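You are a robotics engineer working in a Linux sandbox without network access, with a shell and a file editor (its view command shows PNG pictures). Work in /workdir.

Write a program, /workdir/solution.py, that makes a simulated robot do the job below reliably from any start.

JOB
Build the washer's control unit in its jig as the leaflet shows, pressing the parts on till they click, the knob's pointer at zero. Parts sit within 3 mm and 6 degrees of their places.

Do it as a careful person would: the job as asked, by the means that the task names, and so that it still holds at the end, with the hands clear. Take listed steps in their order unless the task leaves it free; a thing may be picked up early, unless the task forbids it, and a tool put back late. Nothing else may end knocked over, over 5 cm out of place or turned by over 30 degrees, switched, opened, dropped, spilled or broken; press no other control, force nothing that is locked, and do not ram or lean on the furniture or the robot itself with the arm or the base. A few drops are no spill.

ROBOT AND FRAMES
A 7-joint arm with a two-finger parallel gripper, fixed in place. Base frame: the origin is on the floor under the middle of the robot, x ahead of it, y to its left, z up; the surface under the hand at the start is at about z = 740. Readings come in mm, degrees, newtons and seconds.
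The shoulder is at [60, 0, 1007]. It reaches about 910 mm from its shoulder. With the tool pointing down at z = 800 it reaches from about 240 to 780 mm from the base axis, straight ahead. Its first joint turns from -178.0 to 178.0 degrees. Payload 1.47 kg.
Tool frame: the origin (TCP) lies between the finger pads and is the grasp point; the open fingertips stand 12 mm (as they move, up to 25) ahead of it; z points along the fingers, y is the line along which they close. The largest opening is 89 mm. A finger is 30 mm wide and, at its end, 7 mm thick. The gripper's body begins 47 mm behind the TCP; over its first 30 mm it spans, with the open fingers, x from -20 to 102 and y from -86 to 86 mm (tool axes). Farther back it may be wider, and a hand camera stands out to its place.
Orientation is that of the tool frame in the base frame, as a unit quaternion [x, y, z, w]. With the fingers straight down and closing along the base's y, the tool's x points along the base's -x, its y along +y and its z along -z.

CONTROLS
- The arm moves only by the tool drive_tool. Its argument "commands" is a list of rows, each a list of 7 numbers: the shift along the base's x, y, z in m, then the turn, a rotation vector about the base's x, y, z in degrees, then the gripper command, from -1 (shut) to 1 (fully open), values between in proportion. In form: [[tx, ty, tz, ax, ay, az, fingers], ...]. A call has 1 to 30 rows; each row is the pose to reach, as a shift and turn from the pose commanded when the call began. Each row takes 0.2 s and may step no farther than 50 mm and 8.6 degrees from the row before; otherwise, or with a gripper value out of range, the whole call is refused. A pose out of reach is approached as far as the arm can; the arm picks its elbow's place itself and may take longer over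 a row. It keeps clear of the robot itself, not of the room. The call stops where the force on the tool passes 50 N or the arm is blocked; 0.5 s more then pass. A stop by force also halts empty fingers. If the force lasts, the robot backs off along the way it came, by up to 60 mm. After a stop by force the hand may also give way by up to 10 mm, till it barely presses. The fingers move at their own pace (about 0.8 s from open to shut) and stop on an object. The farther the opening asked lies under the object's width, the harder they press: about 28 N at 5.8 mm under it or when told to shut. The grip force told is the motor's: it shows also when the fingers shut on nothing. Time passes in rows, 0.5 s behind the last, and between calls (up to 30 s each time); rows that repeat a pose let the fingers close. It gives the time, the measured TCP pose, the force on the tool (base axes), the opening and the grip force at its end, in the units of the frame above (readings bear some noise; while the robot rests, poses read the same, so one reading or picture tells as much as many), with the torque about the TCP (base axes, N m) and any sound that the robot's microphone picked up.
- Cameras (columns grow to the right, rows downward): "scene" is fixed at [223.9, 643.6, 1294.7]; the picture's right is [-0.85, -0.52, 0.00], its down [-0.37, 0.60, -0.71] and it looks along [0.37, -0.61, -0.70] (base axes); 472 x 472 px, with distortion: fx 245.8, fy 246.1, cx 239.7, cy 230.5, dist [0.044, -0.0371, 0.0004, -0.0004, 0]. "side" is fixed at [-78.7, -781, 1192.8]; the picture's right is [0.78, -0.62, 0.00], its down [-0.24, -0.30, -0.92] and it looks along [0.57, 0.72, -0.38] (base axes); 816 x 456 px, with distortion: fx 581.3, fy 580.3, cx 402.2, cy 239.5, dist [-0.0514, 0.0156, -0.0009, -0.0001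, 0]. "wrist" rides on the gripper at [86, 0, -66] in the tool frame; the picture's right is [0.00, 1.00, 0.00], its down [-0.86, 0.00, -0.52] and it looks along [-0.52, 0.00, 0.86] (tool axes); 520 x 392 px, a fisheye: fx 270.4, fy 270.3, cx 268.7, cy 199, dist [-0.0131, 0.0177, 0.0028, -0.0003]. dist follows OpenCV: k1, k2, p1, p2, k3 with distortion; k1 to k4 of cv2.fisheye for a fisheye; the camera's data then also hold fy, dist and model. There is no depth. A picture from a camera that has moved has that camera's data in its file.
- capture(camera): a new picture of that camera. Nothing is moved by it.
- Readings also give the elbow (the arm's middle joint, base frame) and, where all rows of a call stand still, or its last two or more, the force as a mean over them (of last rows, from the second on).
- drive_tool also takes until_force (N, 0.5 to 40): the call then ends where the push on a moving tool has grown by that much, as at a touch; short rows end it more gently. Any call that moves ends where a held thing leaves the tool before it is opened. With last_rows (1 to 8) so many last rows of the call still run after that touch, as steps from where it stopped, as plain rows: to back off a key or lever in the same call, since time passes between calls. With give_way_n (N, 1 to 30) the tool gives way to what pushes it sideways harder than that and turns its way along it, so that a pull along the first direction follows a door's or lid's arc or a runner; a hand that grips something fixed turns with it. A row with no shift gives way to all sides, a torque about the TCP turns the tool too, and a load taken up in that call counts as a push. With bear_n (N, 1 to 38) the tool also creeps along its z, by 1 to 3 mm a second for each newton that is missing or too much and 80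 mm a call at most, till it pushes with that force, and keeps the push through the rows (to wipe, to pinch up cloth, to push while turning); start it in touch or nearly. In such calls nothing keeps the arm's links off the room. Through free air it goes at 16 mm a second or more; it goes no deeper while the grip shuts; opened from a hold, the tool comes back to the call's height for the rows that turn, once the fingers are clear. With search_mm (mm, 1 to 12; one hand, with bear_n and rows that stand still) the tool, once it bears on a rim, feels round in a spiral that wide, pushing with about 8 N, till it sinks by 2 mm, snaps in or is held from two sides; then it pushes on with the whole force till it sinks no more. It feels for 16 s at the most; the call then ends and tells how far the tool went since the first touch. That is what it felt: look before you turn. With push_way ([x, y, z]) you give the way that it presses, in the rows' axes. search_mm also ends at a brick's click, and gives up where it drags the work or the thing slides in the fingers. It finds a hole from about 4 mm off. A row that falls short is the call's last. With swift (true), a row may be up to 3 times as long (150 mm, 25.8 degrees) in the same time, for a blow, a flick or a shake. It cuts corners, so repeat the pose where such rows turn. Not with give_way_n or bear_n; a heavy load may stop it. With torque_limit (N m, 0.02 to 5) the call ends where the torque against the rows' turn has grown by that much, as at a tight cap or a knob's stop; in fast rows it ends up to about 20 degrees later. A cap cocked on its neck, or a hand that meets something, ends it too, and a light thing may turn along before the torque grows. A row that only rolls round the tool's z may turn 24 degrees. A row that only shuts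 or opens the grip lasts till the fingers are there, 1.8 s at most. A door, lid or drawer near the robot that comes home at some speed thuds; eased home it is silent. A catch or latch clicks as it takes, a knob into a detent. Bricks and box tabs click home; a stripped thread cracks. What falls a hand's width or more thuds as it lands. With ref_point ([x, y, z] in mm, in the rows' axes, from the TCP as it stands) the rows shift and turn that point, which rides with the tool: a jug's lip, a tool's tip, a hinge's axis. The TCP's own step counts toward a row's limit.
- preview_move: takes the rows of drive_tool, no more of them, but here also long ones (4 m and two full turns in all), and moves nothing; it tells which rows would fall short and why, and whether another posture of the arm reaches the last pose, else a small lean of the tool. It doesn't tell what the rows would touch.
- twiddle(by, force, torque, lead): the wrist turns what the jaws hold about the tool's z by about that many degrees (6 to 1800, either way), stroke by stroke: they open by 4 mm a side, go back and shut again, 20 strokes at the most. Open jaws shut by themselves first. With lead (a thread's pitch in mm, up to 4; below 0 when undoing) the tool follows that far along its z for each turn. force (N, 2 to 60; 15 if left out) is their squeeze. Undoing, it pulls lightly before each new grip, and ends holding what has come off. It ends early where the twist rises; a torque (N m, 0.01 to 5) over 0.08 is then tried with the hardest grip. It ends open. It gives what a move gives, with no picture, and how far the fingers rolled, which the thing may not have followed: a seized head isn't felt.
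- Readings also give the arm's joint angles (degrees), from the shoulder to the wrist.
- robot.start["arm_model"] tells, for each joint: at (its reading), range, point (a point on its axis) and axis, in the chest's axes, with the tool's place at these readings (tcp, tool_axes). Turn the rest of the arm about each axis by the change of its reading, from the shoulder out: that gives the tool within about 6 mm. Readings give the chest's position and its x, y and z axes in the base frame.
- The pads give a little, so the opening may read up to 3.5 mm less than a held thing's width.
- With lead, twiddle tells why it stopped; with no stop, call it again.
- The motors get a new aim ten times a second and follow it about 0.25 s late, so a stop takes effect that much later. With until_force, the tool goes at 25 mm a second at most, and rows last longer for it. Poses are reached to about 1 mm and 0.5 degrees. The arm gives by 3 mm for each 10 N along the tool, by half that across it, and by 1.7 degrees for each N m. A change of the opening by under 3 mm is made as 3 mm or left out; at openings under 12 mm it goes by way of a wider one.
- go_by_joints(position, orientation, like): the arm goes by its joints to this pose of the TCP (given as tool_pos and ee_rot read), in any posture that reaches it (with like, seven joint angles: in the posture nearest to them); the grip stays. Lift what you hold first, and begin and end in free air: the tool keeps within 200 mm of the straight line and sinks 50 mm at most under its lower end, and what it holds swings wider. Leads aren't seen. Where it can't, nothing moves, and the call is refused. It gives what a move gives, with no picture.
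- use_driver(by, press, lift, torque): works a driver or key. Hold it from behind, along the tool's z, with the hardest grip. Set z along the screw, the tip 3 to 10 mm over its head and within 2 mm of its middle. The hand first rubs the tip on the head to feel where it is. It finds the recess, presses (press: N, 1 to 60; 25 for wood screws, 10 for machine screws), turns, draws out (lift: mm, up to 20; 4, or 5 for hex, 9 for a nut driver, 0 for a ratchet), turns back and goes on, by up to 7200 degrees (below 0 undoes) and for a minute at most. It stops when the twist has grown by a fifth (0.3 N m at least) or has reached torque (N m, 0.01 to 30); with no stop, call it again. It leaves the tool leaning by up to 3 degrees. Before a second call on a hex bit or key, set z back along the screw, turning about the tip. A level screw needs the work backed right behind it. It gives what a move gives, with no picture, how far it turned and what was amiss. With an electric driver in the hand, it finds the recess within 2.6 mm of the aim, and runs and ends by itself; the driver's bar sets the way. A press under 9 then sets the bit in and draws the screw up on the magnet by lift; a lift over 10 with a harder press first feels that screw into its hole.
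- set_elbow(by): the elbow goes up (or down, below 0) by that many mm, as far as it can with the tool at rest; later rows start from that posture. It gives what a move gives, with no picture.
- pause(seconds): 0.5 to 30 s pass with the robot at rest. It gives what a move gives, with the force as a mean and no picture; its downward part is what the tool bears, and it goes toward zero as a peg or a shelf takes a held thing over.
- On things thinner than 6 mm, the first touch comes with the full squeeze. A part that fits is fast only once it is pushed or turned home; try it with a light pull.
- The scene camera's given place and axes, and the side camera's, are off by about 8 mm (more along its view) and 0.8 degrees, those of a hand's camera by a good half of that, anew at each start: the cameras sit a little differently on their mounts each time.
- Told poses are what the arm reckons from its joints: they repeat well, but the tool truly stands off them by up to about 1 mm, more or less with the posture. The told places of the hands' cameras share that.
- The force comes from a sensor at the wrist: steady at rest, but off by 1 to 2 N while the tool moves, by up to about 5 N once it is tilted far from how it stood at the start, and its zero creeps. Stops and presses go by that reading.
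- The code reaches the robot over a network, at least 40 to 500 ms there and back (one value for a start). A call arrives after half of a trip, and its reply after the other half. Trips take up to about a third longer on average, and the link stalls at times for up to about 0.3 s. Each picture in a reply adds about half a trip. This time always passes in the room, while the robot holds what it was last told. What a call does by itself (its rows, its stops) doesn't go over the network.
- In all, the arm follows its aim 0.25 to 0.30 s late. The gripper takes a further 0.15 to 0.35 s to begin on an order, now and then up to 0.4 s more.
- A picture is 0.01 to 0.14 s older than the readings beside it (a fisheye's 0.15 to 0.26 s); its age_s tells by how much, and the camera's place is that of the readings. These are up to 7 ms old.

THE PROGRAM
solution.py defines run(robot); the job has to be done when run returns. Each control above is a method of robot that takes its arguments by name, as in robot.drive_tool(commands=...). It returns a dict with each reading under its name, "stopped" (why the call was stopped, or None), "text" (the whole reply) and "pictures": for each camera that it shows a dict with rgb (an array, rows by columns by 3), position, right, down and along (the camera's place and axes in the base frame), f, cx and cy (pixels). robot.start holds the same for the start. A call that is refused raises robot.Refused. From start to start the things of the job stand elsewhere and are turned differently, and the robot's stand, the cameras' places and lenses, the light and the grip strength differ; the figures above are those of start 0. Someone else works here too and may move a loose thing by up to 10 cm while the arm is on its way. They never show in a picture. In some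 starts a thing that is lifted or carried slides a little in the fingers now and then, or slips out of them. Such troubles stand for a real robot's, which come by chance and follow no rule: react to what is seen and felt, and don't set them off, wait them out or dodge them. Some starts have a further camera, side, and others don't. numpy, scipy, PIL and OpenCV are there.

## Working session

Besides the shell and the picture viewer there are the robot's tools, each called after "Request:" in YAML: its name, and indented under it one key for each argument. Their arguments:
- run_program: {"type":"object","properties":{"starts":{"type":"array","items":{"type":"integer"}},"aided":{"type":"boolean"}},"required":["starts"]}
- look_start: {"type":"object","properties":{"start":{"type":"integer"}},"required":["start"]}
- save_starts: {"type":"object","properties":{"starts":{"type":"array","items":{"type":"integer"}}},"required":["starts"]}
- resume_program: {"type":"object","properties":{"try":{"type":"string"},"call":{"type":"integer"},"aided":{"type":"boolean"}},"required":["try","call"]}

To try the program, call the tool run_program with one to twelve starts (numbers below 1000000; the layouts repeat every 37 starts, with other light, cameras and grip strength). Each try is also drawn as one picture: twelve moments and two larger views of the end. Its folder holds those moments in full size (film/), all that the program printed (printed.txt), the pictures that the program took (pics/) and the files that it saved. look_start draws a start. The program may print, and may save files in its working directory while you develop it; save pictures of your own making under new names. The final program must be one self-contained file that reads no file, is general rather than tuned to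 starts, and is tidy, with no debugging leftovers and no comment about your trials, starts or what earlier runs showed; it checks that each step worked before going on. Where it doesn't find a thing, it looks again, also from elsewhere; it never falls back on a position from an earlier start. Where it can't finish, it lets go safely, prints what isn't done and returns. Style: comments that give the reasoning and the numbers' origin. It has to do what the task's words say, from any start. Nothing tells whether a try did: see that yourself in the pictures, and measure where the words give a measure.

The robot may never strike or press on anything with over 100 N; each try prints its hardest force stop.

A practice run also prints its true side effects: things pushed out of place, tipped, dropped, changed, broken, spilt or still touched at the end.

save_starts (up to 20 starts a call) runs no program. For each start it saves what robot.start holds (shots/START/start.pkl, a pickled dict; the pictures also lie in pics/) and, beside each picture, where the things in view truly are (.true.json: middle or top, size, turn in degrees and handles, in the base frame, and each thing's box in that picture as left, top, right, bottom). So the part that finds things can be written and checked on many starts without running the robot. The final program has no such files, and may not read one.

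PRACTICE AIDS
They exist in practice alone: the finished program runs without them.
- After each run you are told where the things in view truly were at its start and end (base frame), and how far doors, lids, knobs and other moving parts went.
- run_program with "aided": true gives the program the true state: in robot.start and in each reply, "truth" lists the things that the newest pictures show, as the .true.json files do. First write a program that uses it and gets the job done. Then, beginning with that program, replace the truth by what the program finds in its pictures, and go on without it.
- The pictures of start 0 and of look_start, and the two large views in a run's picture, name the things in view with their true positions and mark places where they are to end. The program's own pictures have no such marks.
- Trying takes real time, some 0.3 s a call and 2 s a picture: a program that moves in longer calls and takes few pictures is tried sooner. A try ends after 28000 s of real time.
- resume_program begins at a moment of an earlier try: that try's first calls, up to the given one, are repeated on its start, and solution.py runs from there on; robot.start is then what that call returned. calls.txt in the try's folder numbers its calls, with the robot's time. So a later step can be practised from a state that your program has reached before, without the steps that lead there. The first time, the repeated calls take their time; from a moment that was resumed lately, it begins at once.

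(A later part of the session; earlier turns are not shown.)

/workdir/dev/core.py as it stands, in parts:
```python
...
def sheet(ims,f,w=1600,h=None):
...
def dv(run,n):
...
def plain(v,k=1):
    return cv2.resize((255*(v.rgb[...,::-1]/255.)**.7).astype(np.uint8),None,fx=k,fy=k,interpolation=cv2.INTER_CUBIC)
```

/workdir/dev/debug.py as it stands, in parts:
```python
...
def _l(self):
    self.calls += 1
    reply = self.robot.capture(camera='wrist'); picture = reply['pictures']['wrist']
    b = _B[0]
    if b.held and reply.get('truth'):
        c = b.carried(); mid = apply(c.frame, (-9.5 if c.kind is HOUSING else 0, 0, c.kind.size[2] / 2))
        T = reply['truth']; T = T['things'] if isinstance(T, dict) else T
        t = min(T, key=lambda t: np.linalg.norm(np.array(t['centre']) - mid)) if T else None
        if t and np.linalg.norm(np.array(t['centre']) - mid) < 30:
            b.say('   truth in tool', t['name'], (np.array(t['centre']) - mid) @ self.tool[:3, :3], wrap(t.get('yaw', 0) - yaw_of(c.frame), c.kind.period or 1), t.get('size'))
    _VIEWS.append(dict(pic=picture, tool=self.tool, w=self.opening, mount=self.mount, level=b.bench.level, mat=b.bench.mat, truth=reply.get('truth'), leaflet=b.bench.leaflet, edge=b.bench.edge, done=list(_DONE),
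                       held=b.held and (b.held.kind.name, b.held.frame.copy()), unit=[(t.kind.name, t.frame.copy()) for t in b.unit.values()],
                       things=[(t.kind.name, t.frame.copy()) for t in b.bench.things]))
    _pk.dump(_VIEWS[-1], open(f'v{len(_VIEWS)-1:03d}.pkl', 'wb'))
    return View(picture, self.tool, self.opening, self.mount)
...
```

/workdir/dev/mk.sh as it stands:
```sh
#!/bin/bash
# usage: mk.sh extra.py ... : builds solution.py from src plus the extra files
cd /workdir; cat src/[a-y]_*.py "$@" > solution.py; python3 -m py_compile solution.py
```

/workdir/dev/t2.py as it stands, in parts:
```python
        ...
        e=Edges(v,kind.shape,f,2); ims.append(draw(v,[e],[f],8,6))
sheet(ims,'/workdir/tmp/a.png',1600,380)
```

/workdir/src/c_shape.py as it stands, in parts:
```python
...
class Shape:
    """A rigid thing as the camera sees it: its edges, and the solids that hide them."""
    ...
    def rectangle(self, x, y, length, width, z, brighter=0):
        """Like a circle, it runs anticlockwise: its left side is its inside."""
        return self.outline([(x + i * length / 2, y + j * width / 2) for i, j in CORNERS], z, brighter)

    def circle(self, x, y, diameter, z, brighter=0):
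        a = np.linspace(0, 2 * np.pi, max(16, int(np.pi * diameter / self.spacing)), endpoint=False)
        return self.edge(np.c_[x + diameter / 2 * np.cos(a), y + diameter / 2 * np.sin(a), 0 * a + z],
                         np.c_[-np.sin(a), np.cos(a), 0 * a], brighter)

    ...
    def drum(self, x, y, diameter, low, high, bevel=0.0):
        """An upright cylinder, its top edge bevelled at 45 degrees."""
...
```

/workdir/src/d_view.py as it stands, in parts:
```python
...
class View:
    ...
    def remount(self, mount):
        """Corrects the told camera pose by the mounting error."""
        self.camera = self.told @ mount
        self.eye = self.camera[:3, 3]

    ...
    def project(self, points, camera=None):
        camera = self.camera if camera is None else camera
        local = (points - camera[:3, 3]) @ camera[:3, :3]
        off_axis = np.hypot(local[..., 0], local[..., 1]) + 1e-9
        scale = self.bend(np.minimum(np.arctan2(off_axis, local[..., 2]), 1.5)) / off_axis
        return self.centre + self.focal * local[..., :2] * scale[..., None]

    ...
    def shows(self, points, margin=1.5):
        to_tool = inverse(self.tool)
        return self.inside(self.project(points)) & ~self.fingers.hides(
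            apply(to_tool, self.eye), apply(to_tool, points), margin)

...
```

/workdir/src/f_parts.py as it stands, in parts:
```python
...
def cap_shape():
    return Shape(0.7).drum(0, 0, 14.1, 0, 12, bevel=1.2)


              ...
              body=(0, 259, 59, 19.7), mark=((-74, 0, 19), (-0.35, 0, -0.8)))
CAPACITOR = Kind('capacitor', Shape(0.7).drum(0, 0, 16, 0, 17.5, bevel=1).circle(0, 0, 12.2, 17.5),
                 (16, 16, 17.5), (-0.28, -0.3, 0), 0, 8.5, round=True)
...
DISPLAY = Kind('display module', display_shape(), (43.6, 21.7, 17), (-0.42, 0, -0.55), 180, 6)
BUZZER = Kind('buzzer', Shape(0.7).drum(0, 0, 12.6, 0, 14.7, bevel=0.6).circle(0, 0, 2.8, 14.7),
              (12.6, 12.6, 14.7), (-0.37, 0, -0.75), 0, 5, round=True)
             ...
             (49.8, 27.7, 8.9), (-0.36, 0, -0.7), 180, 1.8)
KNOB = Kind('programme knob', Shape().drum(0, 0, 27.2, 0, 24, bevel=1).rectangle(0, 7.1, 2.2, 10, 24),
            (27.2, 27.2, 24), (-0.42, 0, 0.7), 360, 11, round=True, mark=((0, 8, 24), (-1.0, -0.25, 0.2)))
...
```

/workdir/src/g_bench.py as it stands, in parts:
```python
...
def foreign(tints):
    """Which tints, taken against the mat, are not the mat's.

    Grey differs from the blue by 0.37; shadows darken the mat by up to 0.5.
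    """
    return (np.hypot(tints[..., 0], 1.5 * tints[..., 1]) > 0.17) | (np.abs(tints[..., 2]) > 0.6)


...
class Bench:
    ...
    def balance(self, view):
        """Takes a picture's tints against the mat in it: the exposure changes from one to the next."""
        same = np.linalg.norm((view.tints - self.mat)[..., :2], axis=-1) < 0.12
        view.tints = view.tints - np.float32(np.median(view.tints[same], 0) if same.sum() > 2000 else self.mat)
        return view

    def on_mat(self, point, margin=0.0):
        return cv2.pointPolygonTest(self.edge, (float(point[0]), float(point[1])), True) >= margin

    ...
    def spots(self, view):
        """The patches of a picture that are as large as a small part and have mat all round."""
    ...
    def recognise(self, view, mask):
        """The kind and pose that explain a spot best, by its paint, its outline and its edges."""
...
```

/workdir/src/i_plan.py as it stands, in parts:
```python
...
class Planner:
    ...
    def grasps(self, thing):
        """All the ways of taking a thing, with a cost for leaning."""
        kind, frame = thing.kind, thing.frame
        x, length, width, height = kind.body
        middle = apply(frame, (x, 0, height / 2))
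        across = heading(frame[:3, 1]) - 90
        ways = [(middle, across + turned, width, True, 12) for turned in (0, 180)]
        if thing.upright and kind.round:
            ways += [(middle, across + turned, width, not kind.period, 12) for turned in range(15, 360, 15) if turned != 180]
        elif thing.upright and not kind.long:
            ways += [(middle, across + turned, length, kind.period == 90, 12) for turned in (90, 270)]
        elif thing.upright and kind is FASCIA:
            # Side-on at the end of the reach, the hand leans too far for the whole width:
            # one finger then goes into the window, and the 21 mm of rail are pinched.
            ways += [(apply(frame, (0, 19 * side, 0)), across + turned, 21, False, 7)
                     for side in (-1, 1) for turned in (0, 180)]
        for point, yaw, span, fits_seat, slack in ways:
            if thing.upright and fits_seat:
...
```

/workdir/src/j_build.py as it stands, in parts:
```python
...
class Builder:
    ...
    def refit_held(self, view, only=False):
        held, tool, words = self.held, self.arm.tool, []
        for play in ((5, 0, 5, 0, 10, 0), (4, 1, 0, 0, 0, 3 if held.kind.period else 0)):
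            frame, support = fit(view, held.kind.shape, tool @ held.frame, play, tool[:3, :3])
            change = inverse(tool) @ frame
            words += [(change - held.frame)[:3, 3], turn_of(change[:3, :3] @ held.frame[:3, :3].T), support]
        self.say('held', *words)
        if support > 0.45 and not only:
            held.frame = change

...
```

```bash
cd /workdir && python3 - <<'EOF'
p='src/f_parts.py'; s=open(p).read()
s=s.replace("Shape(0.7).drum(0, 0, 14.1, 0, 12, bevel=1.2)","Shape(0.7).drum(0, 0, 13.9, 0.4, 12, bevel=1)")
s=s.replace("Shape(0.7).drum(0, 0, 16, 0, 17.5, bevel=1).circle(0, 0, 12.2, 17.5)","Shape(0.7).drum(0, 0, 15.7, 0, 17.4, bevel=1.7)")
s=s.replace("Shape(0.7).drum(0, 0, 12.6, 0, 14.7, bevel=0.6).circle(0, 0, 2.8, 14.7)","Shape(0.7).drum(0, 0, 12.7, 0, 14.7, bevel=0.5).circle(0, 0, 2.7, 14.7, 1)")
s=s.replace("Shape().drum(0, 0, 27.2, 0, 24, bevel=1).rectangle(0, 7.1, 2.2, 10, 24)","Shape().drum(0, 0, 27.2, 0.3, 24, bevel=1.4).rectangle(0, 7.1, 2.3, 10.1, 24.2, -1)")
open(p,'w').write(s)
p='src/i_plan.py'; s=open(p).read()
a=s.index("        ways = [(middle, across + turned, width, True, 12)"); b=s.index("        elif thing.upright and not kind.long:")
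s=s[:a]+'''        ways = [(middle, across + turned, width, kind is not KNOB, 12) for turned in (0, 180)]
        if thing.upright and kind.round:
            # The knob's pointer is measured best when it points at the camera.
            ways += [(middle, across + turned, width, kind is not KNOB or turned == 90, 12)
                     for turned in range(15, 360, 15) if turned != 180]
'''+s[b:]
open(p,'w').write(s)
p='src/j_build.py'; s=open(p).read()
s=s.replace("(4, 1, 0, 0, 0, 3 if held.kind.period else 0)","(4, 1, 0, 0, 0, 8 if held.kind is KNOB else 3 if held.kind.period else 0)")
open(p,'w').write(s)
p='dev/debug.py'; s=open(p).read()
s=s.replace(", t.get('size'))",", t.get('tilt'))")
open(p,'w').write(s)
EOF
dev/mk.sh dev/debug.py
```

```text
(no output)
```

Request:
run_program:
  starts: [2,3,4,5,6,7,8,9]
  aided: true

```text
start 2: the program ran to its end; ended at 959 s after 614 calls; force stops 0; side effects: none; picture: runs/015_start2/film.png
truly, at the start (base frame, mm): unit housing middle [81.0, 580.0, 748.0], turned -46.0 degrees; circuit board middle [170.0, 717.0, 750.0], turned -58.0 degrees; purple capacitor middle [244.0, 451.0, 749.0], turned 177.0 degrees; selector switch middle [588.0, 336.0, 751.0], turned -131.0 degrees; display module middle [577.0, 55.0, 748.0], turned -106.0 degrees; buzzer middle [308.0, 336.0, 748.0], turned -67.0 degrees; relay middle [490.0, 246.0, 748.0], turned 84.0 degrees; relay middle [305.0, 290.0, 748.0], turned -110.0 degrees; relay middle [347.0, 270.0, 748.0], turned 87.0 degrees; fascia middle [302.0, 758.0, 753.0], turned -34.0 degrees; display bezel middle [670.0, 327.0, 744.0], turned 98.0 degrees; dial ring middle [699.0, 244.0, 744.0], turned 109.0 degrees; programme knob middle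 [561.0, 219.0, 752.0], turned 27.0 degrees; red button cap middle [462.0, 567.0, 746.0], turned -176.0 degrees; grey button cap middle [575.0, 380.0, 746.0], turned -139.0 degrees; grey button cap middle [390.0, 347.0, 746.0], turned 74.0 degrees
truly, at the end (base frame, mm): unit housing middle [357.0, 498.0, 759.0], turned -45.0 degrees; circuit board middle [364.0, 490.0, 767.0], turned -45.0 degrees; purple capacitor middle [287.0, 567.0, 768.0], turned 57.0 degrees; selector switch middle [311.0, 543.0, 777.0], turned -45.0 degrees; display module middle [364.0, 490.0, 768.0], turned 135.0 degrees; buzzer middle [391.0, 463.0, 767.0], turned 7.0 degrees; relay middle [442.0, 412.0, 768.0], turned 135.0 degrees; relay middle [408.0, 446.0, 768.0], turned -44.0 degrees; relay middle [425.0, 429.0, 768.0], turned 135.0 degrees; fascia middle [364.0, 491.0, 776.0], turned -45.0 degrees; display bezel middle [364.0, 491.0, 787.0], turned 135.0 degrees; dial ring middle [311.0, 543.0, 787.0], turned 32.0 degrees; programme knob middle [311.0, 543.0, 795.0], turned -45.0 degrees; red button cap middle [283.0, 571.0, 788.0], turned 146.0 degrees; grey button cap middle [428.0, 427.0, 788.0], turned -49.0 degrees; grey button cap middle [412.0, 443.0, 788.0], turned 163.0 degrees

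start 3: the program ran to its end; ended at 105 s after 76 calls; force stops 0; side effects: none; picture: runs/015_start3/film.png
truly, at the start (base frame, mm): unit housing middle [428.0, 497.0, 748.0], turned -78.0 degrees; circuit board middle [533.0, 459.0, 750.0], turned -91.0 degrees; purple capacitor middle [705.0, 137.0, 749.0], turned -167.0 degrees; selector switch middle [397.0, 127.0, 751.0], turned -164.0 degrees; display module middle [695.0, 73.0, 748.0], turned 133.0 degrees; buzzer middle [506.0, -182.0, 748.0], turned 77.0 degrees; relay middle [449.0, 190.0, 748.0], turned -92.0 degrees; relay middle [530.0, -99.0, 748.0], turned 34.0 degrees; relay middle [613.0, -78.0, 748.0], turned -44.0 degrees; fascia middle [662.0, 430.0, 753.0], turned -112.0 degrees; display bezel middle [448.0, -130.0, 744.0], turned 180.0 degrees; dial ring middle [575.0, -372.0, 744.0], turned 77.0 degrees; programme knob middle [425.0, 66.0, 752.0], turned 113.0 degrees; red button cap middle [650.0, 255.0, 746.0], turned 92.0 degrees; grey button cap middle [370.0, -37.0, 746.0], turned 104.0 degrees; grey button cap middle [742.0, -166.0, 746.0], turned -50.0 degrees
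truly, at the end (base frame, mm): unit housing middle [554.0, 149.0, 759.0], turned -90.0 degrees; circuit board middle [533.0, 459.0, 750.0], turned -91.0 degrees; purple capacitor middle [705.0, 137.0, 749.0], turned -167.0 degrees; selector switch middle [397.0, 127.0, 751.0], turned -164.0 degrees; display module middle [695.0, 73.0, 748.0], turned 133.0 degrees; buzzer middle [506.0, -182.0, 748.0], turned 77.0 degrees; relay middle [449.0, 190.0, 748.0], turned -92.0 degrees; relay middle [530.0, -99.0, 748.0], turned 34.0 degrees; relay middle [613.0, -78.0, 748.0], turned -44.0 degrees; fascia middle [662.0, 430.0, 753.0], turned -112.0 degrees; display bezel middle [448.0, -130.0, 744.0], turned 180.0 degrees; dial ring middle [575.0, -372.0, 744.0], turned 77.0 degrees; programme knob middle [425.0, 66.0, 752.0], turned 113.0 degrees; red button cap middle [650.0, 255.0, 746.0], turned 92.0 degrees; grey button cap middle [370.0, -37.0, 746.0], turned 104.0 degrees; grey button cap middle [742.0, -166.0, 746.0], turned -50.0 degrees
Stopped: the circuit board could not be picked up. Not fitted: circuit board, capacitor, selector switch, display module, buzzer, relay, relay, relay, fascia, dial ring, display bezel, programme knob, red cap, grey cap, grey cap, grey cap, green cap

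start 4: the program ran to its end; ended at 763 s after 502 calls; force stops 0; side effects: none; picture: runs/015_start4/film.png
truly, at the start (base frame, mm): unit housing middle [81.0, 597.0, 748.0], turned -29.0 degrees; circuit board middle [195.0, 641.0, 750.0], turned -48.0 degrees; purple capacitor middle [559.0, 179.0, 749.0], turned 157.0 degrees; selector switch middle [585.0, 129.0, 751.0], turned 39.0 degrees; display module middle [649.0, 46.0, 748.0], turned -57.0 degrees; buzzer middle [333.0, 309.0, 748.0], turned 38.0 degrees; relay middle [688.0, 405.0, 748.0], turned 19.0 degrees; relay middle [589.0, 505.0, 748.0], turned 118.0 degrees; relay middle [697.0, 295.0, 748.0], turned 12.0 degrees; fascia middle [296.0, 742.0, 753.0], turned 161.0 degrees; display bezel middle [502.0, 160.0, 744.0], turned 55.0 degrees; dial ring middle [476.0, 548.0, 744.0], turned 28.0 degrees; programme knob middle [734.0, 252.0, 752.0], turned -88.0 degrees; red button cap middle [583.0, 266.0, 746.0], turned -47.0 degrees; grey button cap middle [435.0, 590.0, 746.0], turned 100.0 degrees; grey button cap middle [417.0, 272.0, 746.0], turned 170.0 degrees
truly, at the end (base frame, mm): unit housing middle [428.0, 427.0, 759.0], turned -45.0 degrees; circuit board middle [435.0, 420.0, 767.0], turned -45.0 degrees; purple capacitor middle [358.0, 497.0, 768.0], turned 81.0 degrees; selector switch middle [383.0, 472.0, 777.0], turned 134.0 degrees; display module middle [435.0, 420.0, 768.0], turned 135.0 degrees; buzzer middle [462.0, 393.0, 767.0], turned 112.0 degrees; relay middle [496.0, 359.0, 768.0], turned -45.0 degrees; relay middle [479.0, 376.0, 768.0], turned -45.0 degrees; relay middle [512.0, 342.0, 768.0], turned 133.0 degrees; fascia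 middle [435.0, 420.0, 776.0], turned -45.0 degrees; display bezel middle [435.0, 420.0, 787.0], turned 135.0 degrees; dial ring middle [383.0, 473.0, 787.0], turned -17.0 degrees; programme knob middle [383.0, 472.0, 795.0], turned -45.0 degrees; red button cap middle [355.0, 501.0, 788.0], turned -92.0 degrees; grey button cap middle [483.0, 372.0, 788.0], turned 175.0 degrees; grey button cap middle [468.0, 388.0, 788.0], turned 35.0 degrees

start 5: the program ran to its end; ended at 761 s after 537 calls; force stops 0; side effects: none; picture: runs/015_start5/film.png
truly, at the start (base frame, mm): unit housing middle [114.0, 434.0, 748.0], turned 126.0 degrees; circuit board middle [147.0, 568.0, 750.0], turned -43.0 degrees; purple capacitor middle [493.0, 174.0, 749.0], turned -64.0 degrees; selector switch middle [534.0, 235.0, 751.0], turned 30.0 degrees; display module middle [711.0, 157.0, 748.0], turned -57.0 degrees; buzzer middle [516.0, 65.0, 748.0], turned 36.0 degrees; relay middle [257.0, 280.0, 748.0], turned -154.0 degrees; relay middle [667.0, 409.0, 748.0], turned -105.0 degrees; relay middle [496.0, 448.0, 748.0], turned 68.0 degrees; fascia middle [264.0, 688.0, 753.0], turned 144.0 degrees; display bezel middle [387.0, 216.0, 744.0], turned -26.0 degrees; dial ring middle [554.0, -31.0, 744.0], turned 109.0 degrees; programme knob middle [693.0, 222.0, 752.0], turned -173.0 degrees; red button cap middle [697.0, 327.0, 746.0], turned -61.0 degrees; grey button cap middle [807.0, 222.0, 746.0], turned -158.0 degrees; grey button cap middle [576.0, 334.0, 746.0], turned -165.0 degrees
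truly, at the end (base frame, mm): unit housing middle [393.0, 392.0, 759.0], turned -45.0 degrees; circuit board middle [400.0, 384.0, 767.0], turned -45.0 degrees; purple capacitor middle [323.0, 461.0, 768.0], turned -124.0 degrees; selector switch middle [347.0, 436.0, 777.0], turned 135.0 degrees; display module middle [400.0, 384.0, 768.0], turned 135.0 degrees; buzzer middle [427.0, 357.0, 767.0], turned 131.0 degrees; relay middle [460.0, 323.0, 768.0], turned -45.0 degrees; relay middle [477.0, 306.0, 768.0], turned 135.0 degrees; relay middle [443.0, 340.0, 768.0], turned 135.0 degrees; fascia middle [400.0, 385.0, 776.0], turned -45.0 degrees; display bezel middle [400.0, 385.0, 787.0], turned 135.0 degrees; dial ring middle [347.0, 437.0, 787.0], turned 139.0 degrees; programme knob middle [347.0, 436.0, 795.0], turned -46.0 degrees; red button cap middle [319.0, 465.0, 788.0], turned -77.0 degrees; grey button cap middle [448.0, 336.0, 788.0], turned -70.0 degrees; grey button cap middle [432.0, 352.0, 788.0], turned -31.0 degrees

start 6: the program ran to its end; ended at 240 s after 196 calls; force stops 0; side effects: none; picture: runs/015_start6/film.png
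truly, at the start (base frame, mm): unit housing middle [84.0, 478.0, 748.0], turned -41.0 degrees; circuit board middle [117.0, 636.0, 750.0], turned 143.0 degrees; purple capacitor middle [427.0, 454.0, 749.0], turned -83.0 degrees; selector switch middle [313.0, 248.0, 751.0], turned 49.0 degrees; display module middle [590.0, 41.0, 748.0], turned 50.0 degrees; buzzer middle [347.0, 200.0, 748.0], turned -168.0 degrees; relay middle [404.0, 174.0, 748.0], turned 152.0 degrees; relay middle [709.0, 375.0, 748.0], turned -87.0 degrees; relay middle [633.0, 160.0, 748.0], turned -93.0 degrees; fascia middle [439.0, 571.0, 753.0], turned 143.0 degrees; display bezel middle [579.0, 185.0, 744.0], turned -132.0 degrees; dial ring middle [742.0, 303.0, 744.0], turned -2.0 degrees; programme knob middle [468.0, 182.0, 752.0], turned -150.0 degrees; red button cap middle [624.0, 461.0, 746.0], turned 173.0 degrees; grey button cap middle [657.0, 316.0, 746.0], turned -147.0 degrees; grey button cap middle [527.0, 93.0, 746.0], turned 21.0 degrees
truly, at the end (base frame, mm): unit housing middle [392.0, 392.0, 759.0], turned -45.0 degrees; circuit board middle [399.0, 385.0, 767.0], turned -45.0 degrees; purple capacitor middle [427.0, 454.0, 749.0], turned -83.0 degrees; selector switch middle [313.0, 248.0, 751.0], turned 49.0 degrees; display module middle [590.0, 41.0, 748.0], turned 50.0 degrees; buzzer middle [347.0, 200.0, 748.0], turned -168.0 degrees; relay middle [404.0, 174.0, 748.0], turned 152.0 degrees; relay middle [709.0, 375.0, 748.0], turned -87.0 degrees; relay middle [633.0, 160.0, 748.0], turned -93.0 degrees; fascia middle [439.0, 571.0, 753.0], turned 143.0 degrees; display bezel middle [579.0, 185.0, 744.0], turned -132.0 degrees; dial ring middle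 [742.0, 303.0, 744.0], turned -2.0 degrees; programme knob middle [468.0, 182.0, 752.0], turned -150.0 degrees; red button cap middle [624.0, 461.0, 746.0], turned 173.0 degrees; grey button cap middle [657.0, 316.0, 746.0], turned -147.0 degrees; grey button cap middle [527.0, 93.0, 746.0], turned 21.0 degrees
Stopped: no capacitor was found. Not fitted: capacitor, selector switch, display module, buzzer, relay, relay, relay, fascia, dial ring, display bezel, programme knob, red cap, grey cap, grey cap, grey cap, green cap

start 7: the program ran to its end; ended at 471 s after 357 calls; force stops 0; side effects: none; picture: runs/015_start7/film.png
truly, at the start (base frame, mm): unit housing middle [118.0, 399.0, 748.0], turned -51.0 degrees; circuit board middle [131.0, 562.0, 750.0], turned -45.0 degrees; purple capacitor middle [444.0, 60.0, 749.0], turned -125.0 degrees; selector switch middle [311.0, 234.0, 751.0], turned -37.0 degrees; display module middle [506.0, 123.0, 748.0], turned -24.0 degrees; buzzer middle [689.0, 89.0, 748.0], turned 34.0 degrees; relay middle [798.0, 245.0, 748.0], turned -127.0 degrees; relay middle [256.0, 178.0, 748.0], turned 105.0 degrees; relay middle [493.0, -25.0, 748.0], turned 94.0 degrees; fascia middle [296.0, 718.0, 753.0], turned -109.0 degrees; display bezel middle [382.0, 156.0, 744.0], turned -25.0 degrees; dial ring middle [498.0, 422.0, 744.0], turned 62.0 degrees; programme knob middle [648.0, 158.0, 752.0], turned 49.0 degrees; red button cap middle [641.0, 222.0, 746.0], turned 61.0 degrees; grey button cap middle [526.0, 40.0, 746.0], turned 48.0 degrees; grey button cap middle [669.0, 284.0, 746.0], turned -69.0 degrees
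truly, at the end (base frame, mm): unit housing middle [356.0, 357.0, 759.0], turned -45.0 degrees; circuit board middle [362.0, 350.0, 767.0], turned -45.0 degrees; purple capacitor middle [285.0, 427.0, 768.0], turned 173.0 degrees; selector switch middle [310.0, 402.0, 777.0], turned 135.0 degrees; display module middle [362.0, 350.0, 768.0], turned 135.0 degrees; buzzer middle [389.0, 323.0, 767.0], turned 154.0 degrees; relay middle [423.0, 289.0, 768.0], turned -44.0 degrees; relay middle [256.0, 178.0, 748.0], turned 105.0 degrees; relay middle [406.0, 306.0, 768.0], turned 136.0 degrees; fascia middle [296.0, 718.0, 753.0], turned -109.0 degrees; display bezel middle [382.0, 156.0, 744.0], turned -25.0 degrees; dial ring middle [498.0, 422.0, 744.0], turned 62.0 degrees; programme knob middle [648.0, 158.0, 752.0], turned 49.0 degrees; red button cap middle [641.0, 222.0, 746.0], turned 61.0 degrees; grey button cap middle [526.0, 40.0, 746.0], turned 48.0 degrees; grey button cap middle [669.0, 284.0, 746.0], turned -69.0 degrees
Stopped: no relay was found. Not fitted: relay, fascia, dial ring, display bezel, programme knob, red cap, grey cap, grey cap, grey cap, green cap

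start 8: the program ran to its end; ended at 806 s after 487 calls; force stops 0; side effects: none; picture: runs/015_start8/film.png
truly, at the start (base frame, mm): unit housing middle [365.0, 544.0, 748.0], turned -92.0 degrees; circuit board middle [394.0, 277.0, 750.0], turned 6.0 degrees; purple capacitor middle [586.0, -347.0, 749.0], turned -17.0 degrees; selector switch middle [340.0, 185.0, 751.0], turned 148.0 degrees; display module middle [338.0, -69.0, 748.0], turned 94.0 degrees; buzzer middle [546.0, -195.0, 748.0], turned 40.0 degrees; relay middle [323.0, 128.0, 748.0], turned -107.0 degrees; relay middle [393.0, -399.0, 748.0], turned -84.0 degrees; relay middle [612.0, 30.0, 748.0], turned 76.0 degrees; fascia middle [607.0, 468.0, 753.0], turned 32.0 degrees; display bezel middle [599.0, -92.0, 744.0], turned -50.0 degrees; dial ring middle [296.0, 73.0, 744.0], turned 5.0 degrees; programme knob middle [735.0, -257.0, 752.0], turned 38.0 degrees; red button cap middle [380.0, -308.0, 746.0], turned 169.0 degrees; grey button cap middle [339.0, -440.0, 746.0], turned 109.0 degrees; grey button cap middle [536.0, 78.0, 746.0], turned -162.0 degrees
truly, at the end (base frame, mm): unit housing middle [454.0, 100.0, 759.0], turned -90.0 degrees; circuit board middle [454.0, 90.0, 767.0], turned -90.0 degrees; purple capacitor middle [454.0, 199.0, 768.0], turned 13.0 degrees; selector switch middle [454.0, 164.0, 777.0], turned 90.0 degrees; display module middle [454.0, 90.0, 768.0], turned -90.0 degrees; buzzer middle [454.0, 52.0, 767.0], turned 130.0 degrees; relay middle [454.0, 28.0, 768.0], turned -90.0 degrees; relay middle [454.0, -20.0, 768.0], turned 89.0 degrees; relay middle [454.0, 4.0, 768.0], turned 90.0 degrees; fascia middle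 [454.0, 90.0, 776.0], turned -90.0 degrees; display bezel middle [454.0, 90.0, 787.0], turned 90.0 degrees; dial ring middle [454.0, 164.0, 787.0], turned -102.0 degrees; programme knob middle [454.0, 164.0, 795.0], turned -90.0 degrees; red button cap middle [454.0, 204.0, 788.0], turned 78.0 degrees; grey button cap middle [454.0, 0.0, 788.0], turned -161.0 degrees; grey button cap middle [454.0, 44.0, 788.0], turned -72.0 degrees

start 9: the program ran to its end; ended at 843 s after 522 calls; force stops 0; side effects: none; picture: runs/015_start9/film.png
truly, at the start (base frame, mm): unit housing middle [323.0, 525.0, 748.0], turned -105.0 degrees; circuit board middle [447.0, 475.0, 750.0], turned -91.0 degrees; purple capacitor middle [457.0, -84.0, 749.0], turned 144.0 degrees; selector switch middle [591.0, 99.0, 751.0], turned -84.0 degrees; display module middle [333.0, -160.0, 748.0], turned -72.0 degrees; buzzer middle [529.0, -291.0, 748.0], turned 58.0 degrees; relay middle [580.0, 158.0, 748.0], turned -112.0 degrees; relay middle [595.0, -25.0, 748.0], turned -133.0 degrees; relay middle [438.0, -248.0, 748.0], turned -162.0 degrees; fascia middle [682.0, 479.0, 753.0], turned 63.0 degrees; display bezel middle [692.0, -174.0, 744.0], turned 51.0 degrees; dial ring middle [307.0, -65.0, 744.0], turned 34.0 degrees; programme knob middle [619.0, -85.0, 752.0], turned -44.0 degrees; red button cap middle [374.0, -343.0, 746.0], turned -101.0 degrees; grey button cap middle [465.0, -170.0, 746.0], turned 85.0 degrees; grey button cap middle [288.0, 31.0, 746.0], turned 86.0 degrees
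truly, at the end (base frame, mm): unit housing middle [454.0, 149.0, 759.0], turned -90.0 degrees; circuit board middle [454.0, 139.0, 767.0], turned -90.0 degrees; purple capacitor middle [454.0, 248.0, 768.0], turned 70.0 degrees; selector switch middle [454.0, 213.0, 777.0], turned -90.0 degrees; display module middle [454.0, 139.0, 768.0], turned 90.0 degrees; buzzer middle [454.0, 101.0, 767.0], turned 178.0 degrees; relay middle [454.0, 77.0, 768.0], turned -90.0 degrees; relay middle [454.0, 53.0, 768.0], turned -91.0 degrees; relay middle [454.0, 29.0, 768.0], turned -90.0 degrees; fascia middle [454.0, 140.0, 776.0], turned -90.0 degrees; display bezel middle [454.0, 140.0, 787.0], turned -90.0 degrees; dial ring middle [454.0, 214.0, 787.0], turned 34.0 degrees; programme knob middle [454.0, 213.0, 795.0], turned -90.0 degrees; red button cap middle [454.0, 254.0, 788.0], turned -60.0 degrees; grey button cap middle [454.0, 50.0, 788.0], turned -166.0 degrees; grey button cap middle [454.0, 94.0, 788.0], turned 176.0 degrees
```

```bash
cd /workdir && cat > dev/ev.py <<'EOF'
"""Prints the unusual lines of logs."""
import sys,re,glob
import numpy as np
for run in sorted(sum((glob.glob(f'/workdir/runs/{a}') for a in sys.argv[1:]),[])):
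    L=open(run+'/log.txt').read().splitlines(); print('##',run.split('/')[-1],L[-1][:60]); part=''; last=None; n=0
    for l in L:
        show=False
        if '=====' in l: part=l.split('===== ')[1]; continue
        if any(k in l for k in ('!!','DROP','looked round','descent','search','SLID','NOTE')): show=True
        if 'truth in tool' in l:
            v=np.array(re.search(r'\[(.*?)\]',l).group(1).split(),float); show=np.abs(v).max()>1.6
        if ' seen ' in l and 'None' in l.split('>')[0]: show=True
        if ' refitted ' in l and float(re.search(r'b=([\d.]+)',l).group(1))<.5: show=True
        if ' base ' in l and float(l.split()[-1])<.45: show=True
        if ' touch ' in l:
            v=np.array(re.search(r'\[(.*?)\]',l).group(1).split(),float); show=v[2]>(11 if 'knob' in part else 7 if 'housing' in part else 3.6)
        if ' stock ' in l and int(l.split()[4])!=18 and not part: print('   stock',l.split()[4])
        if show:
            n+=1
            if n<14: print('  ',part[:9],'|',re.sub(r'\s+',' ',l)[:150])
EOF
python3 dev/ev.py '015_*'
```

```text
## 015_start2  959.0 c614 v129 END 811.82 33.02
   housing 0 |  94.9 c68 v17 truth in tool unit housing [0.12 0.19 3.09] 0.03 0
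   housing 0 |  98.1 c70 v18 touch [-0.48 0.06 9.5 ] [ 0.17 -0.19 -0.14] (-0.30 -0.30 -0.80) 0 58.90
   housing 0 |  106.4 c77 v18 truth in tool unit housing [0.64 0.13 3.25] 0.03 0
   housing 0 |  109.8 c79 v19 touch [-0.69 0.41 9.6 ] [-0.32 0.13 0.37] (-1.10 0.40 -0.50) 0 58.90
   housing 0 |  119.9 c81 !! stopped in row 3: it sank and bears again, or is held from two sides; the commanded pose is now the measured one [] 58.9
   housing 0 |  119.9 c81 v19 search [-0.34 -0.93 2.1 ] [-0.27 0.24 -0.61] (0.00 -0.10 0.00) 0 58.90
   housing 0 |  127.5 c87 v19 truth in tool unit housing [ 0.45 -0.05 2.47] 0.08 1
   circuit b |  203.9 c140 v30 looked round ()
   circuit b |  203.9 c140 v30 seen circuit board None None
   relay 62 |  454.1 c304 !! stopped in row 3: it sank and bears again, or is held from two sides; the commanded pose is now the measured one [] 18.9
   relay 62 |  454.1 c304 v67 search [0.44 0.16 0.5 ] [-0.3 -0.13 -0.03] (-0.50 -0.20 1.40) 1 18.90
   fascia 0 |  555.0 c374 v81 truth in tool fascia [-0.47 -0.46 2.31] 0.13 0
   fascia 0 |  558.4 c376 v82 touch [ 0.15 -0.03 7.8 ] [-0.02 0.26 0.03] (0.00 0.40 0.50) 0 58.90
## 015_start3  104.9 c76 v19 END 100.15 12.63
## 015_start4  762.7 c502 v106 END 616.26 26.71
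   circuit b |  137.1 c95 v23 base housing [ 0.06 -0.74] 0.11 0.42
   display m |  275.6 c185 v41 base housing [ 0.5 -0.79] 0.15 0.44
   relay 86 |  417.4 c278 v60 base housing [ 0.57 -0.77] 0.10 0.44
   green cap |  754.5 c496 v105 touch [ 0.83 -0.11 4.2 ] [ 0. -0. 0.05] (-0.70 -0.30 -0.50) 0 13.60
## 015_start5  760.4 c537 v114 END 651.99 29.83
   housing 0 |  89.8 c65 !! stopped in row 5: the held thing left the tool; the commanded pose is now the measured one ['heard: thud'] 48.2
   housing 0 |  89.8 c65 v17 DROPPED [107.44 441.07 872.35]
   housing 0 |  93.4 c68 v18 looked round (<housing [110.2 445.7] 131 b=0.54>)
   display m |  266.3 c186 v42 truth in tool display module [-1.63 0.11 0.2 ] -0.33 0
   fascia 0 |  427.4 c299 v65 truth in tool fascia [-0.04 0.25 4.67] -0.07 0
   display b |  504.3 c354 v76 truth in tool display bezel [-1.62 -0.14 0.84] 0.03 0
   grey cap  |  635.7 c446 v95 truth in tool grey button cap [1.96 0.85 0.18] -0.34 1
## 015_start6  239.8 c195 v56 END 216.06 26.79
   stock 17
   circuit b |  120.5 c87 v21 truth in tool circuit board [ 0.69 -0.26 2.93] -0.44 3
   circuit b |  123.9 c89 v22 touch [-0.27 -0.63 6.5 ] [-0.02 0.26 0.13] (0.00 0.20 -0.10) 0 22.00
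   capacitor |  166.1 c129 v34 !! REFUSED it found no way there; nothing moved [ 186.63 -298.12 983.87] [-67.01 -42.67 0. 154.47 0. 53.2 -0.01] [-33.6 -8.5 -5.8 148.
## 015_start7  470.3 c356 v89 END 387.48 30.66
   stock 17
   selector  |  214.8 c152 v34 truth in tool selector switch [-1.64 -0.81 0.51] -0.08 0
   relay 62 |  307.0 c216 v48 touch [-0.13 0.43 3.7 ] [-0.04 -0.11 -0.25] (0.10 0.30 0.20) 0 18.90
   relay 110 |  398.5 c290 v67 !! REFUSED it found no way there; nothing moved [ 186.73 -298.12 984.36] [-67.02 -42.68 0. 154.41 0.01 53.27 -0.03] [-36.1 -8.5 -2.1 1
## 015_start8  805.7 c486 v107 END 668.32 25.07
   selector  |  202.6 c123 v29 !! REFUSED it found no way there; nothing moved [464.75 294.11 889.95] [ 57.68 13.97 0. 128.26 -76.5 64.49 137.59] [ 53.1 -23.5 -3.3 1
   display m |  269.9 c162 v37 touch [0.59 0.88 3.9 ] [-0. 0.16 0.01] (0.10 0.20 0.20) 0 21.90
   display m |  274.2 c164 !! stopped in row 3: it sank and bears again, or is held from two sides; the commanded pose is now the measured one [] 21.9
   display m |  274.2 c164 v37 search [0.1 0.48 0.2 ] [-0.32 -0. 0.01] (-0.60 0.30 0.50) 1 21.90
   programme |  635.8 c385 v86 search [-1.35 -1.75 0.8 ] [ 0.11 0. -0.13] (-1.00 1.10 6.30) 0 26.90
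## 015_start9  842.7 c521 v112 END 697.50 27.16
   selector  |  229.2 c155 v40 !! REFUSED it found no way there; nothing moved [595.42 74.1 889.78] [ -13.63 36.64 0. 92.82 54.02 88.55 -134.97] [ -1.9 20.8 1.3 105.
   fascia 0 |  473.0 c306 v70 truth in tool fascia [-0. -0.23 5.32] 0.35 0
   fascia 0 |  476.8 c308 v71 touch [ 0.08 -0.31 7.4 ] [0.08 0.24 0.16] (0.40 0.00 0.80) 0 58.80
   fascia 0 |  495.6 c310 v71 search [-1.42 -0.01 5.2 ] [ 0.65 0.49 -0.33] (3.80 2.70 6.90) 0 58.80
   fascia 0 |  502.2 c316 v71 truth in tool fascia [2.24 0.24 9.72] -0.32 0
   fascia 0 |  505.7 c318 v72 touch [-1.32 -0.21 11.4 ] [ 0.08 0.08 -0.01] (1.40 1.90 0.30) 0 58.80
   fascia 0 |  524.4 c320 v72 search [-3.91 -1.53 11.4 ] [-1.13 0.16 0.48] (-8.40 -5.70 11.60) 0 58.80
   fascia 0 |  533.3 c326 v72 truth in tool fascia [ 2.63 -0.1 10.33] 0.02 0
   green cap |  834.0 c515 v111 touch [ 0.03 -0.01 3.7 ] [0.08 0.08 0.1 ] (0.80 -0.20 0.50) 0 13.60
```

```bash
cd /workdir && tail -8 runs/015_start3/log.txt | cut -c1-150; echo; sed -n '/===== housing/,/===== capac/p' runs/015_start2/log.txt | cut -c1-150 | grep -v 'light\|unloaded'; echo; sed -n '/===== fascia/,/===== dial/p' runs/015_start9/log.txt | cut -c1-150; grep -h -B1 -A8 'fascia \[-0.04' runs/015_start5/log.txt | cut -c1-150;  grep -h -A6 'board \[ 0.69' runs/015_start6/log.txt | cut -c1-150
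```

```text
 104.9 c76 v19 seen circuit board False False
 104.9 c76 v19 seen circuit board False False
 104.9 c76 v19 seen circuit board False False
 104.9 c76 v19 seen circuit board False False
 104.9 c76 v19 seen circuit board False False
 104.9 c76 v19 seen circuit board False False
 104.9 c76 v19 seen circuit board False False
 104.9 c76 v19 END 100.15 12.63

  68.8 c56 v15 ===== housing 0
  82.4 c60 v16 refitted <housing [ 87.8 573.1] -46 b=0.63>
  82.4 c60 v16 seen housing <housing [ 87.8 573.1] -46 b=0.63> (<seat yaw -46 lean 0/0> None)
  88.3 c63 v16 gripped 58.90 59.40 27.90 [ 0.46  0.2  -0.34]
  88.3 c64 v16    truth in tool unit housing [ 0.15 -0.31  0.2 ] 0.05 0
  88.3 c64 v17 held [ 0.06 -0.   -0.21] [ 0.    0.05 -0.  ] 0.56 [-0.1   0.18 -0.  ] [-0.    0.    0.01] 0.56
  94.9 c68 v17    truth in tool unit housing [0.12 0.19 3.09] 0.03 0
  94.9 c68 v18 held [-0.37  0.    2.95] [-0.   -0.43 -0.  ] 0.60 [ 2.85  0.49 -0.  ] [0.   0.   0.62] 0.35
  98.1 c70 v18 touch [-0.48  0.06  9.5 ] [ 0.17 -0.19 -0.14] (-0.30 -0.30 -0.80) 0 58.90
 106.4 c77 v18    truth in tool unit housing [0.64 0.13 3.25] 0.03 0
 106.4 c77 v19 held [0.25 0.   2.44] [-0.   -0.11 -0.  ] 0.60 [3.79 0.4  0.  ] [-0.   -0.    0.53] 0.18
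 109.8 c79 v19 touch [-0.69  0.41  9.6 ] [-0.32  0.13  0.37] (-1.10 0.40 -0.50) 0 58.90
 119.9 c81 !! stopped in row 3: it sank and bears again, or is held from two sides; the commanded pose is now the measured one [] 58.9
 119.9 c81 v19 search [-0.34 -0.93  2.1 ] [-0.27  0.24 -0.61] (0.00 -0.10 0.00) 0 58.90
 127.5 c87 v19    truth in tool unit housing [ 0.45 -0.05  2.47] 0.08 1
 127.5 c87 v20 held [-0.35  0.    2.59] [-0.   -0.54 -0.  ] 0.53 [ 1.33 -0.28  0.  ] [-0.   -0.    0.19] 0.38
 130.2 c88 v20 laid [0.19 1.64 2.2 ] (0.00 -0.40 0.80) 58.90
 136.7 c94 v21 refitted <housing [131.4 506.9] -68 b=0.62>
 136.7 c94 v21 seen housing <housing [131.4 506.9] -68 b=0.62> (<seat yaw -68 lean 0/0> None)
 142.7 c97 v21 gripped 58.90 59.40 27.80 [ 0.13 -0.03 -0.84]
 142.7 c98 v21    truth in tool unit housing [0.19 0.26 0.21] 0.14 0
 142.7 c98 v22 held [ 0.37 -0.   -0.31] [ 0.   -0.28 -0.  ] 0.55 [0.29 0.17 0.  ] [-0.   0.   0.1] 0.55
 149.0 c102 v22    truth in tool unit housing [0.75 0.14 0.1 ] 0.03 0
 149.0 c102 v23 held [-0.09  0.   -0.21] [ 0.   -0.44  0.  ] 0.56 [-0.11  0.06  0.  ] [-0.   -0.    0.18] 0.51
 152.4 c104 v23 touch [0.59 0.54 6.4 ] [ 0.3   0.12 -0.06] (-0.40 -1.20 0.40) 0 58.90
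 160.7 c110 v24 base housing [ 0.04 -0.59] 0.03 0.54
 160.7 c110 v24 ===== circuit board 0
 166.1 c113 v25 refitted <circuit board [170.7 716.7] -58 b=0.86>
 166.1 c113 v25 seen circuit board <circuit board [170.7 716.7] -58 b=0.86> (<shift yaw -58 lean 20/0> [[135.2 534.6 740. ]])
 171.9 c116 v25 gripped 22.10 22 28.00 [ 0.   -0.49  0.1 ]
 171.9 c117 v25    truth in tool circuit board [0.54 0.12 0.25] 0.15 0
 171.9 c117 v26 held [-0.19  0.    0.01] [-0.    0.27  0.  ] 0.64 [-0.18  0.28  0.  ] [ 0.  0. -0.] 0.76
 177.7 c121 v26    truth in tool circuit board [-0.41  0.11 -0.25] -0.06 0
 177.7 c121 v27 held [-0.02 -0.    0.21] [ 0.    0.37 -0.  ] 0.60 [0.12 0.   0.  ] [ 0.    0.   -0.13] 0.74
 180.5 c122 v27 laid [ 0.01  0.25 -0.1 ] (0.30 0.40 0.50) 22.10
 187.5 c128 v28 refitted <circuit board [135.5 535.1] -68 b=0.85>
 187.5 c128 v28 seen circuit board <circuit board [135.5 535.1] -68 b=0.85> (<seat yaw -68 lean 0/0> None)
 193.2 c131 v28 gripped 0.00 22 21.50 [ 0.03 -0.   -0.32]
 203.9 c140 v30 looked round ()
 203.9 c140 v30 seen circuit board None None
 241.2 c174 v41 stock 17 (<circuit board [192.  469.8] -68 b=0.81> <fascia [303.  758.5] -35 b=0.59> <display module [577.4  54.7] 74 b=0.71> <relay [
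 254.6 c178 v42 refitted <circuit board [191.6 470.4] -68 b=0.78>
 254.6 c178 v42 seen circuit board <circuit board [191.6 470.4] -68 b=0.78> (<seat yaw -68 lean 0/0> None)
 260.2 c181 v42 gripped 22.10 22 27.50 [-0.09  0.11  0.18]
 260.2 c182 v42    truth in tool circuit board [-0.51 -0.1   0.03] -0.33 0
 260.2 c182 v43 held [ 0.17  0.   -0.59] [-0.    0.12 -0.  ] 0.66 [-0.15 -0.01  0.  ] [-0.   -0.    0.23] 0.71
 265.0 c186 v43    truth in tool circuit board [-0.37  0.13 -0.26] 0.03 0
 265.0 c186 v44 held [ 0.44  0.   -1.12] [0.   0.28 0.  ] 0.68 [-0.36 -0.13  0.  ] [ 0.   -0.    0.43] 0.55
 268.9 c188 v44 touch [-0.04  0.72  0.2 ] [-0.32  0.13  0.32] (-0.20 0.30 0.20) 0 22.10
 276.6 c194 v45 base housing [ 0.16 -1.73] 0.09 0.52
 276.6 c194 v45 base circuit board [ 0.29 -2.13] 0.01 0.72
 276.6 c194 v45 ===== capacitor -109

 431.8 c280 v65 ===== fascia 0
 436.1 c283 v66 refitted <fascia [682.  478.2] 63 b=0.72>
 436.1 c283 v66 seen fascia <fascia [682.  478.2] 63 b=0.72> (<shift yaw -117 lean 28/0> [[533.  369.4 739.8]])
 442.8 c286 v66 gripped 59.10 59 27.90 [ 0.26  0.18 -0.32]
 442.8 c287 v66    truth in tool fascia [ 0.88 -0.53 -0.31] 0.07 0
 442.8 c287 v67 held [ 0.59 -0.   -1.15] [-0.  -0.9  0. ] 0.45 [0.15 0.58 0.  ] [0.   0.   0.15] 0.91
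 449.6 c291 v67    truth in tool fascia [ 1.04 -0.38 -0.11] 0.04 0
 449.6 c291 v68 held [ 0.96 -0.   -0.63] [-0.   -0.67  0.  ] 0.50 [0.53 0.5  0.  ] [-0.    0.    0.16] 0.90
 452.6 c292 v68 laid [0.69 1.4  0.2 ] (0.20 0.40 -0.10) 59.10
 460.1 c298 v69 refitted <fascia [534.7 370.3] 8 b=0.79>
 460.1 c298 v69 seen fascia <fascia [534.7 370.3] 8 b=0.79> (<seat yaw -172 lean 0/0> None)
 466.7 c301 v69 gripped 58.80 59 28.20 [0.17 0.13 0.07]
 466.7 c302 v69    truth in tool fascia [ 0.24  0.19 -0.68] 0.32 0
 466.7 c302 v70 held [-0.02  0.   -0.14] [-0.    0.14  0.  ] 0.77 [-0.13  0.22  0.  ] [-0.  -0.  -0.2] 0.84
 473.0 c306 v70    truth in tool fascia [-0.   -0.23  5.32] 0.35 0
 473.0 c306 v71 held [-0.05  0.    5.37] [-0.  0. -0.] 0.77 [1.74 1.54 0.  ] [ 0.   -0.    0.57] 0.10
 476.8 c308 v71 touch [ 0.08 -0.31  7.4 ] [0.08 0.24 0.16] (0.40 0.00 0.80) 0 58.80
 478.6 c309 v71 light [-0.41 -0.91  7.1 ] [-0.    0.16  0.16] (-0.20 0.50 10.80) 0 58.80
 495.6 c310 v71 search [-1.42 -0.01  5.2 ] [ 0.65  0.49 -0.33] (3.80 2.70 6.90) 0 58.80
 497.2 c311 v71 unloaded [-1.42 -0.11  5.2 ] [ 0.65  0.49 -0.33] (1.20 0.60 3.40) 0 58.80
 502.2 c316 v71    truth in tool fascia [2.24 0.24 9.72] -0.32 0
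 502.2 c316 v72 held [ 1.03 -0.    5.78] [ 0.   -3.55  0.  ] 0.34 [ 1.81 -1.35  0.  ] [ 0.   -0.    0.13] 0.17
 505.7 c318 v72 touch [-1.32 -0.21 11.4 ] [ 0.08  0.08 -0.01] (1.40 1.90 0.30) 0 58.80
 507.4 c319 v72 light [-1.61 -0.91 11.1 ] [ 0.   -0.    0.16] (-1.40 -1.10 13.20) 0 58.80
 524.4 c320 v72 search [-3.91 -1.53 11.4 ] [-1.13  0.16  0.48] (-8.40 -5.70 11.60) 0 58.80
 526.0 c321 v72 unloaded [-3.41 -0.72 12.1 ] [-0.97  0.16  0.8 ] (0.00 -0.60 -0.20) 0 58.80
 533.3 c326 v72    truth in tool fascia [ 2.63 -0.1  10.33] 0.02 0
 533.3 c326 v73 held [1.36 0.   6.06] [ 0.   -3.96  0.  ] 0.32 [1.49 0.91 0.  ] [ 0.   -0.    1.67] 0.05
 535.8 c327 v73 laid [ 0.47 -0.4  10.  ] (-0.10 0.10 1.40) 58.80
 542.7 c333 v74 refitted <fascia [593.2  90.4] -80 b=0.78>
 542.7 c333 v74 seen fascia <fascia [593.2  90.4] -80 b=0.78> (<seat yaw -260 lean 0/0> None)
 549.0 c336 v74 gripped 58.80 59 27.40 [-0.06 -0.22 -0.23]
 549.0 c337 v74    truth in tool fascia [-0.59  0.31 -0.68] 0.02 0
 549.0 c337 v75 held [-0.75 -0.    0.28] [-0.   -0.26  0.  ] 0.58 [-0.37 -0.2   0.  ] [-0.    0.   -0.16] 0.83
 555.0 c341 v75    truth in tool fascia [-0.25  0.28 -0.48] -0.49 0
 555.0 c341 v76 held [-0.53  0.   -0.49] [0.   0.08 0.  ] 0.69 [-0.72 -0.06  0.  ] [-0.    0.   -0.01] 0.74
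 560.0 c343 v76 touch [0.09 0.84 0.9 ] [ 0.   -0.16  0.15] (0.80 0.60 0.60) 0 58.80
 561.8 c344 v76 light [-0.5  -0.46  0.5 ] [ 0.   -0.16  0.15] (0.20 0.70 11.10) 0 58.80
 563.6 c345 v76 press [-0.4  -0.06 -0.4 ] [0.16 0.   0.15] (-0.60 -1.20 25.30) 1 58.80
 565.2 c346 v76 unloaded [-0.2   0.34 -0.3 ] [0.16 0.   0.31] (2.60 0.30 4.70) 1 58.80
 570.7 c350 v77 base fascia [-0.01 -0.86] 0.02 0.77
 570.7 c350 v77 ===== dial ring -74
 421.7 c295 v65 held [ 0.3  -0.   -0.03] [ 0.    0.93 -0.  ] 0.53 [-0.1  -0.73  0.  ] [0.   0.   0.18] 0.90
 427.4 c299 v65    truth in tool fascia [-0.04  0.25  4.67] -0.07 0
 427.4 c299 v66 held [-0.98  0.    4.85] [-0.    0.38  0.  ] 0.72 [ 0.04 -0.5   0.  ] [-0.    0.    1.04] 0.22
 429.9 c300 v66 laid [0.06 0.08 5.2 ] (-0.10 -0.60 0.40) 58.70
 436.2 c306 v67 refitted <fascia [209.  519.2] 74 b=0.78>
 436.2 c306 v67 seen fascia <fascia [209.  519.2] 74 b=0.78> (<seat yaw -106 lean 0/0> None)
 441.7 c309 v67 gripped 58.70 59 27.80 [ 0.11 -0.07 -0.15]
 441.7 c310 v67    truth in tool fascia [ 0.74 -0.17 -0.8 ] -0.15 0
 441.7 c310 v68 held [-0.48  0.   -0.43] [-0.   -0.29  0.  ] 0.68 [-0.43 -0.07  0.  ] [-0.    0.    0.18] 0.83
 447.4 c314 v68    truth in tool fascia [ 1.04 -0.19 -0.5 ] -0.33 0
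 120.5 c87 v21    truth in tool circuit board [ 0.69 -0.26  2.93] -0.44 3
 120.5 c87 v22 held [-0.01  0.    1.99] [-0.   -2.15  0.  ] 0.67 [ 1.07  0.57 -0.  ] [ 0.   -0.    0.51] 0.43
 123.9 c89 v22 touch [-0.27 -0.63  6.5 ] [-0.02  0.26  0.13] (0.00 0.20 -0.10) 0 22.00
 125.5 c90 v22 light [-0.62 -1.97  1.  ] [0.23 1.15 0.39] (-1.40 -1.20 11.80) 0 22.00
 127.0 c91 v22 unloaded [-0.97 -0.34  1.3 ] [0.01 1.23 0.13] (1.40 2.10 0.30) 0 22.00
 131.2 c95 v23 base housing [-0.15 -0.51] 0.08 0.62
 131.2 c95 v23 base circuit board [ 0.02 -0.66] -0.02 0.54
```

```bash
cd /workdir/dev && cat >> core.py <<'EOF'
def crop(v,p,r=35,k=6):
    c=v.project(np.array(p,float)).round().astype(int); im=cv2.copyMakeBorder(plain(v),r,r,r,r,0)
    return cv2.resize(im[c[1]:c[1]+2*r,c[0]:c[0]+2*r],None,fx=k,fy=k,interpolation=cv2.INTER_CUBIC)
EOF
cat > t1.py <<'EOF'
from core import *
ims=[]
for run,p in (('015_start6',(427,454,749)),('015_start7',(256,178,748))):
    last=dv(run,16)
    for n in range(11):
        v=dv(run,n); v.remount(last.d['mount']); v.bench=last.bench; v.bench.balance(v); P=np.array(p,float)
        if v.shows(P[None]).all() and np.linalg.norm(v.eye-P)<560:
            o=[]
            for m,mask in v.bench.spots(v):
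                if np.linalg.norm(m-P)<30: t=v.bench.recognise(v,mask); o.append((m,t and (t.kind.name,t.belief)))
            print(run,n,np.linalg.norm(v.eye-P).round(),v.project(P).round(),o,v.bench.on_mat(P,-10))
            a=crop(v,P,30,4); v.rgb=np.uint8(foreign(v.tints))[...,None].repeat(3,2)*255; ims.append(np.vstack([a,crop(v,P,30,4)]))
sheet(ims,'/workdir/tmp/a.png',1500)
EOF
python3 t1.py
```

```text
015_start6 2 454.0 [56. 61.] [] True
015_start6 4 488.0 [503.  99.] [] True
015_start6 6 346.0 [378. 221.] [] True
015_start6 7 357.0 [138. 224.] [] True
015_start7 2 371.0 [190. 238.] [] True
015_start7 3 355.0 [309. 230.] [] True
```

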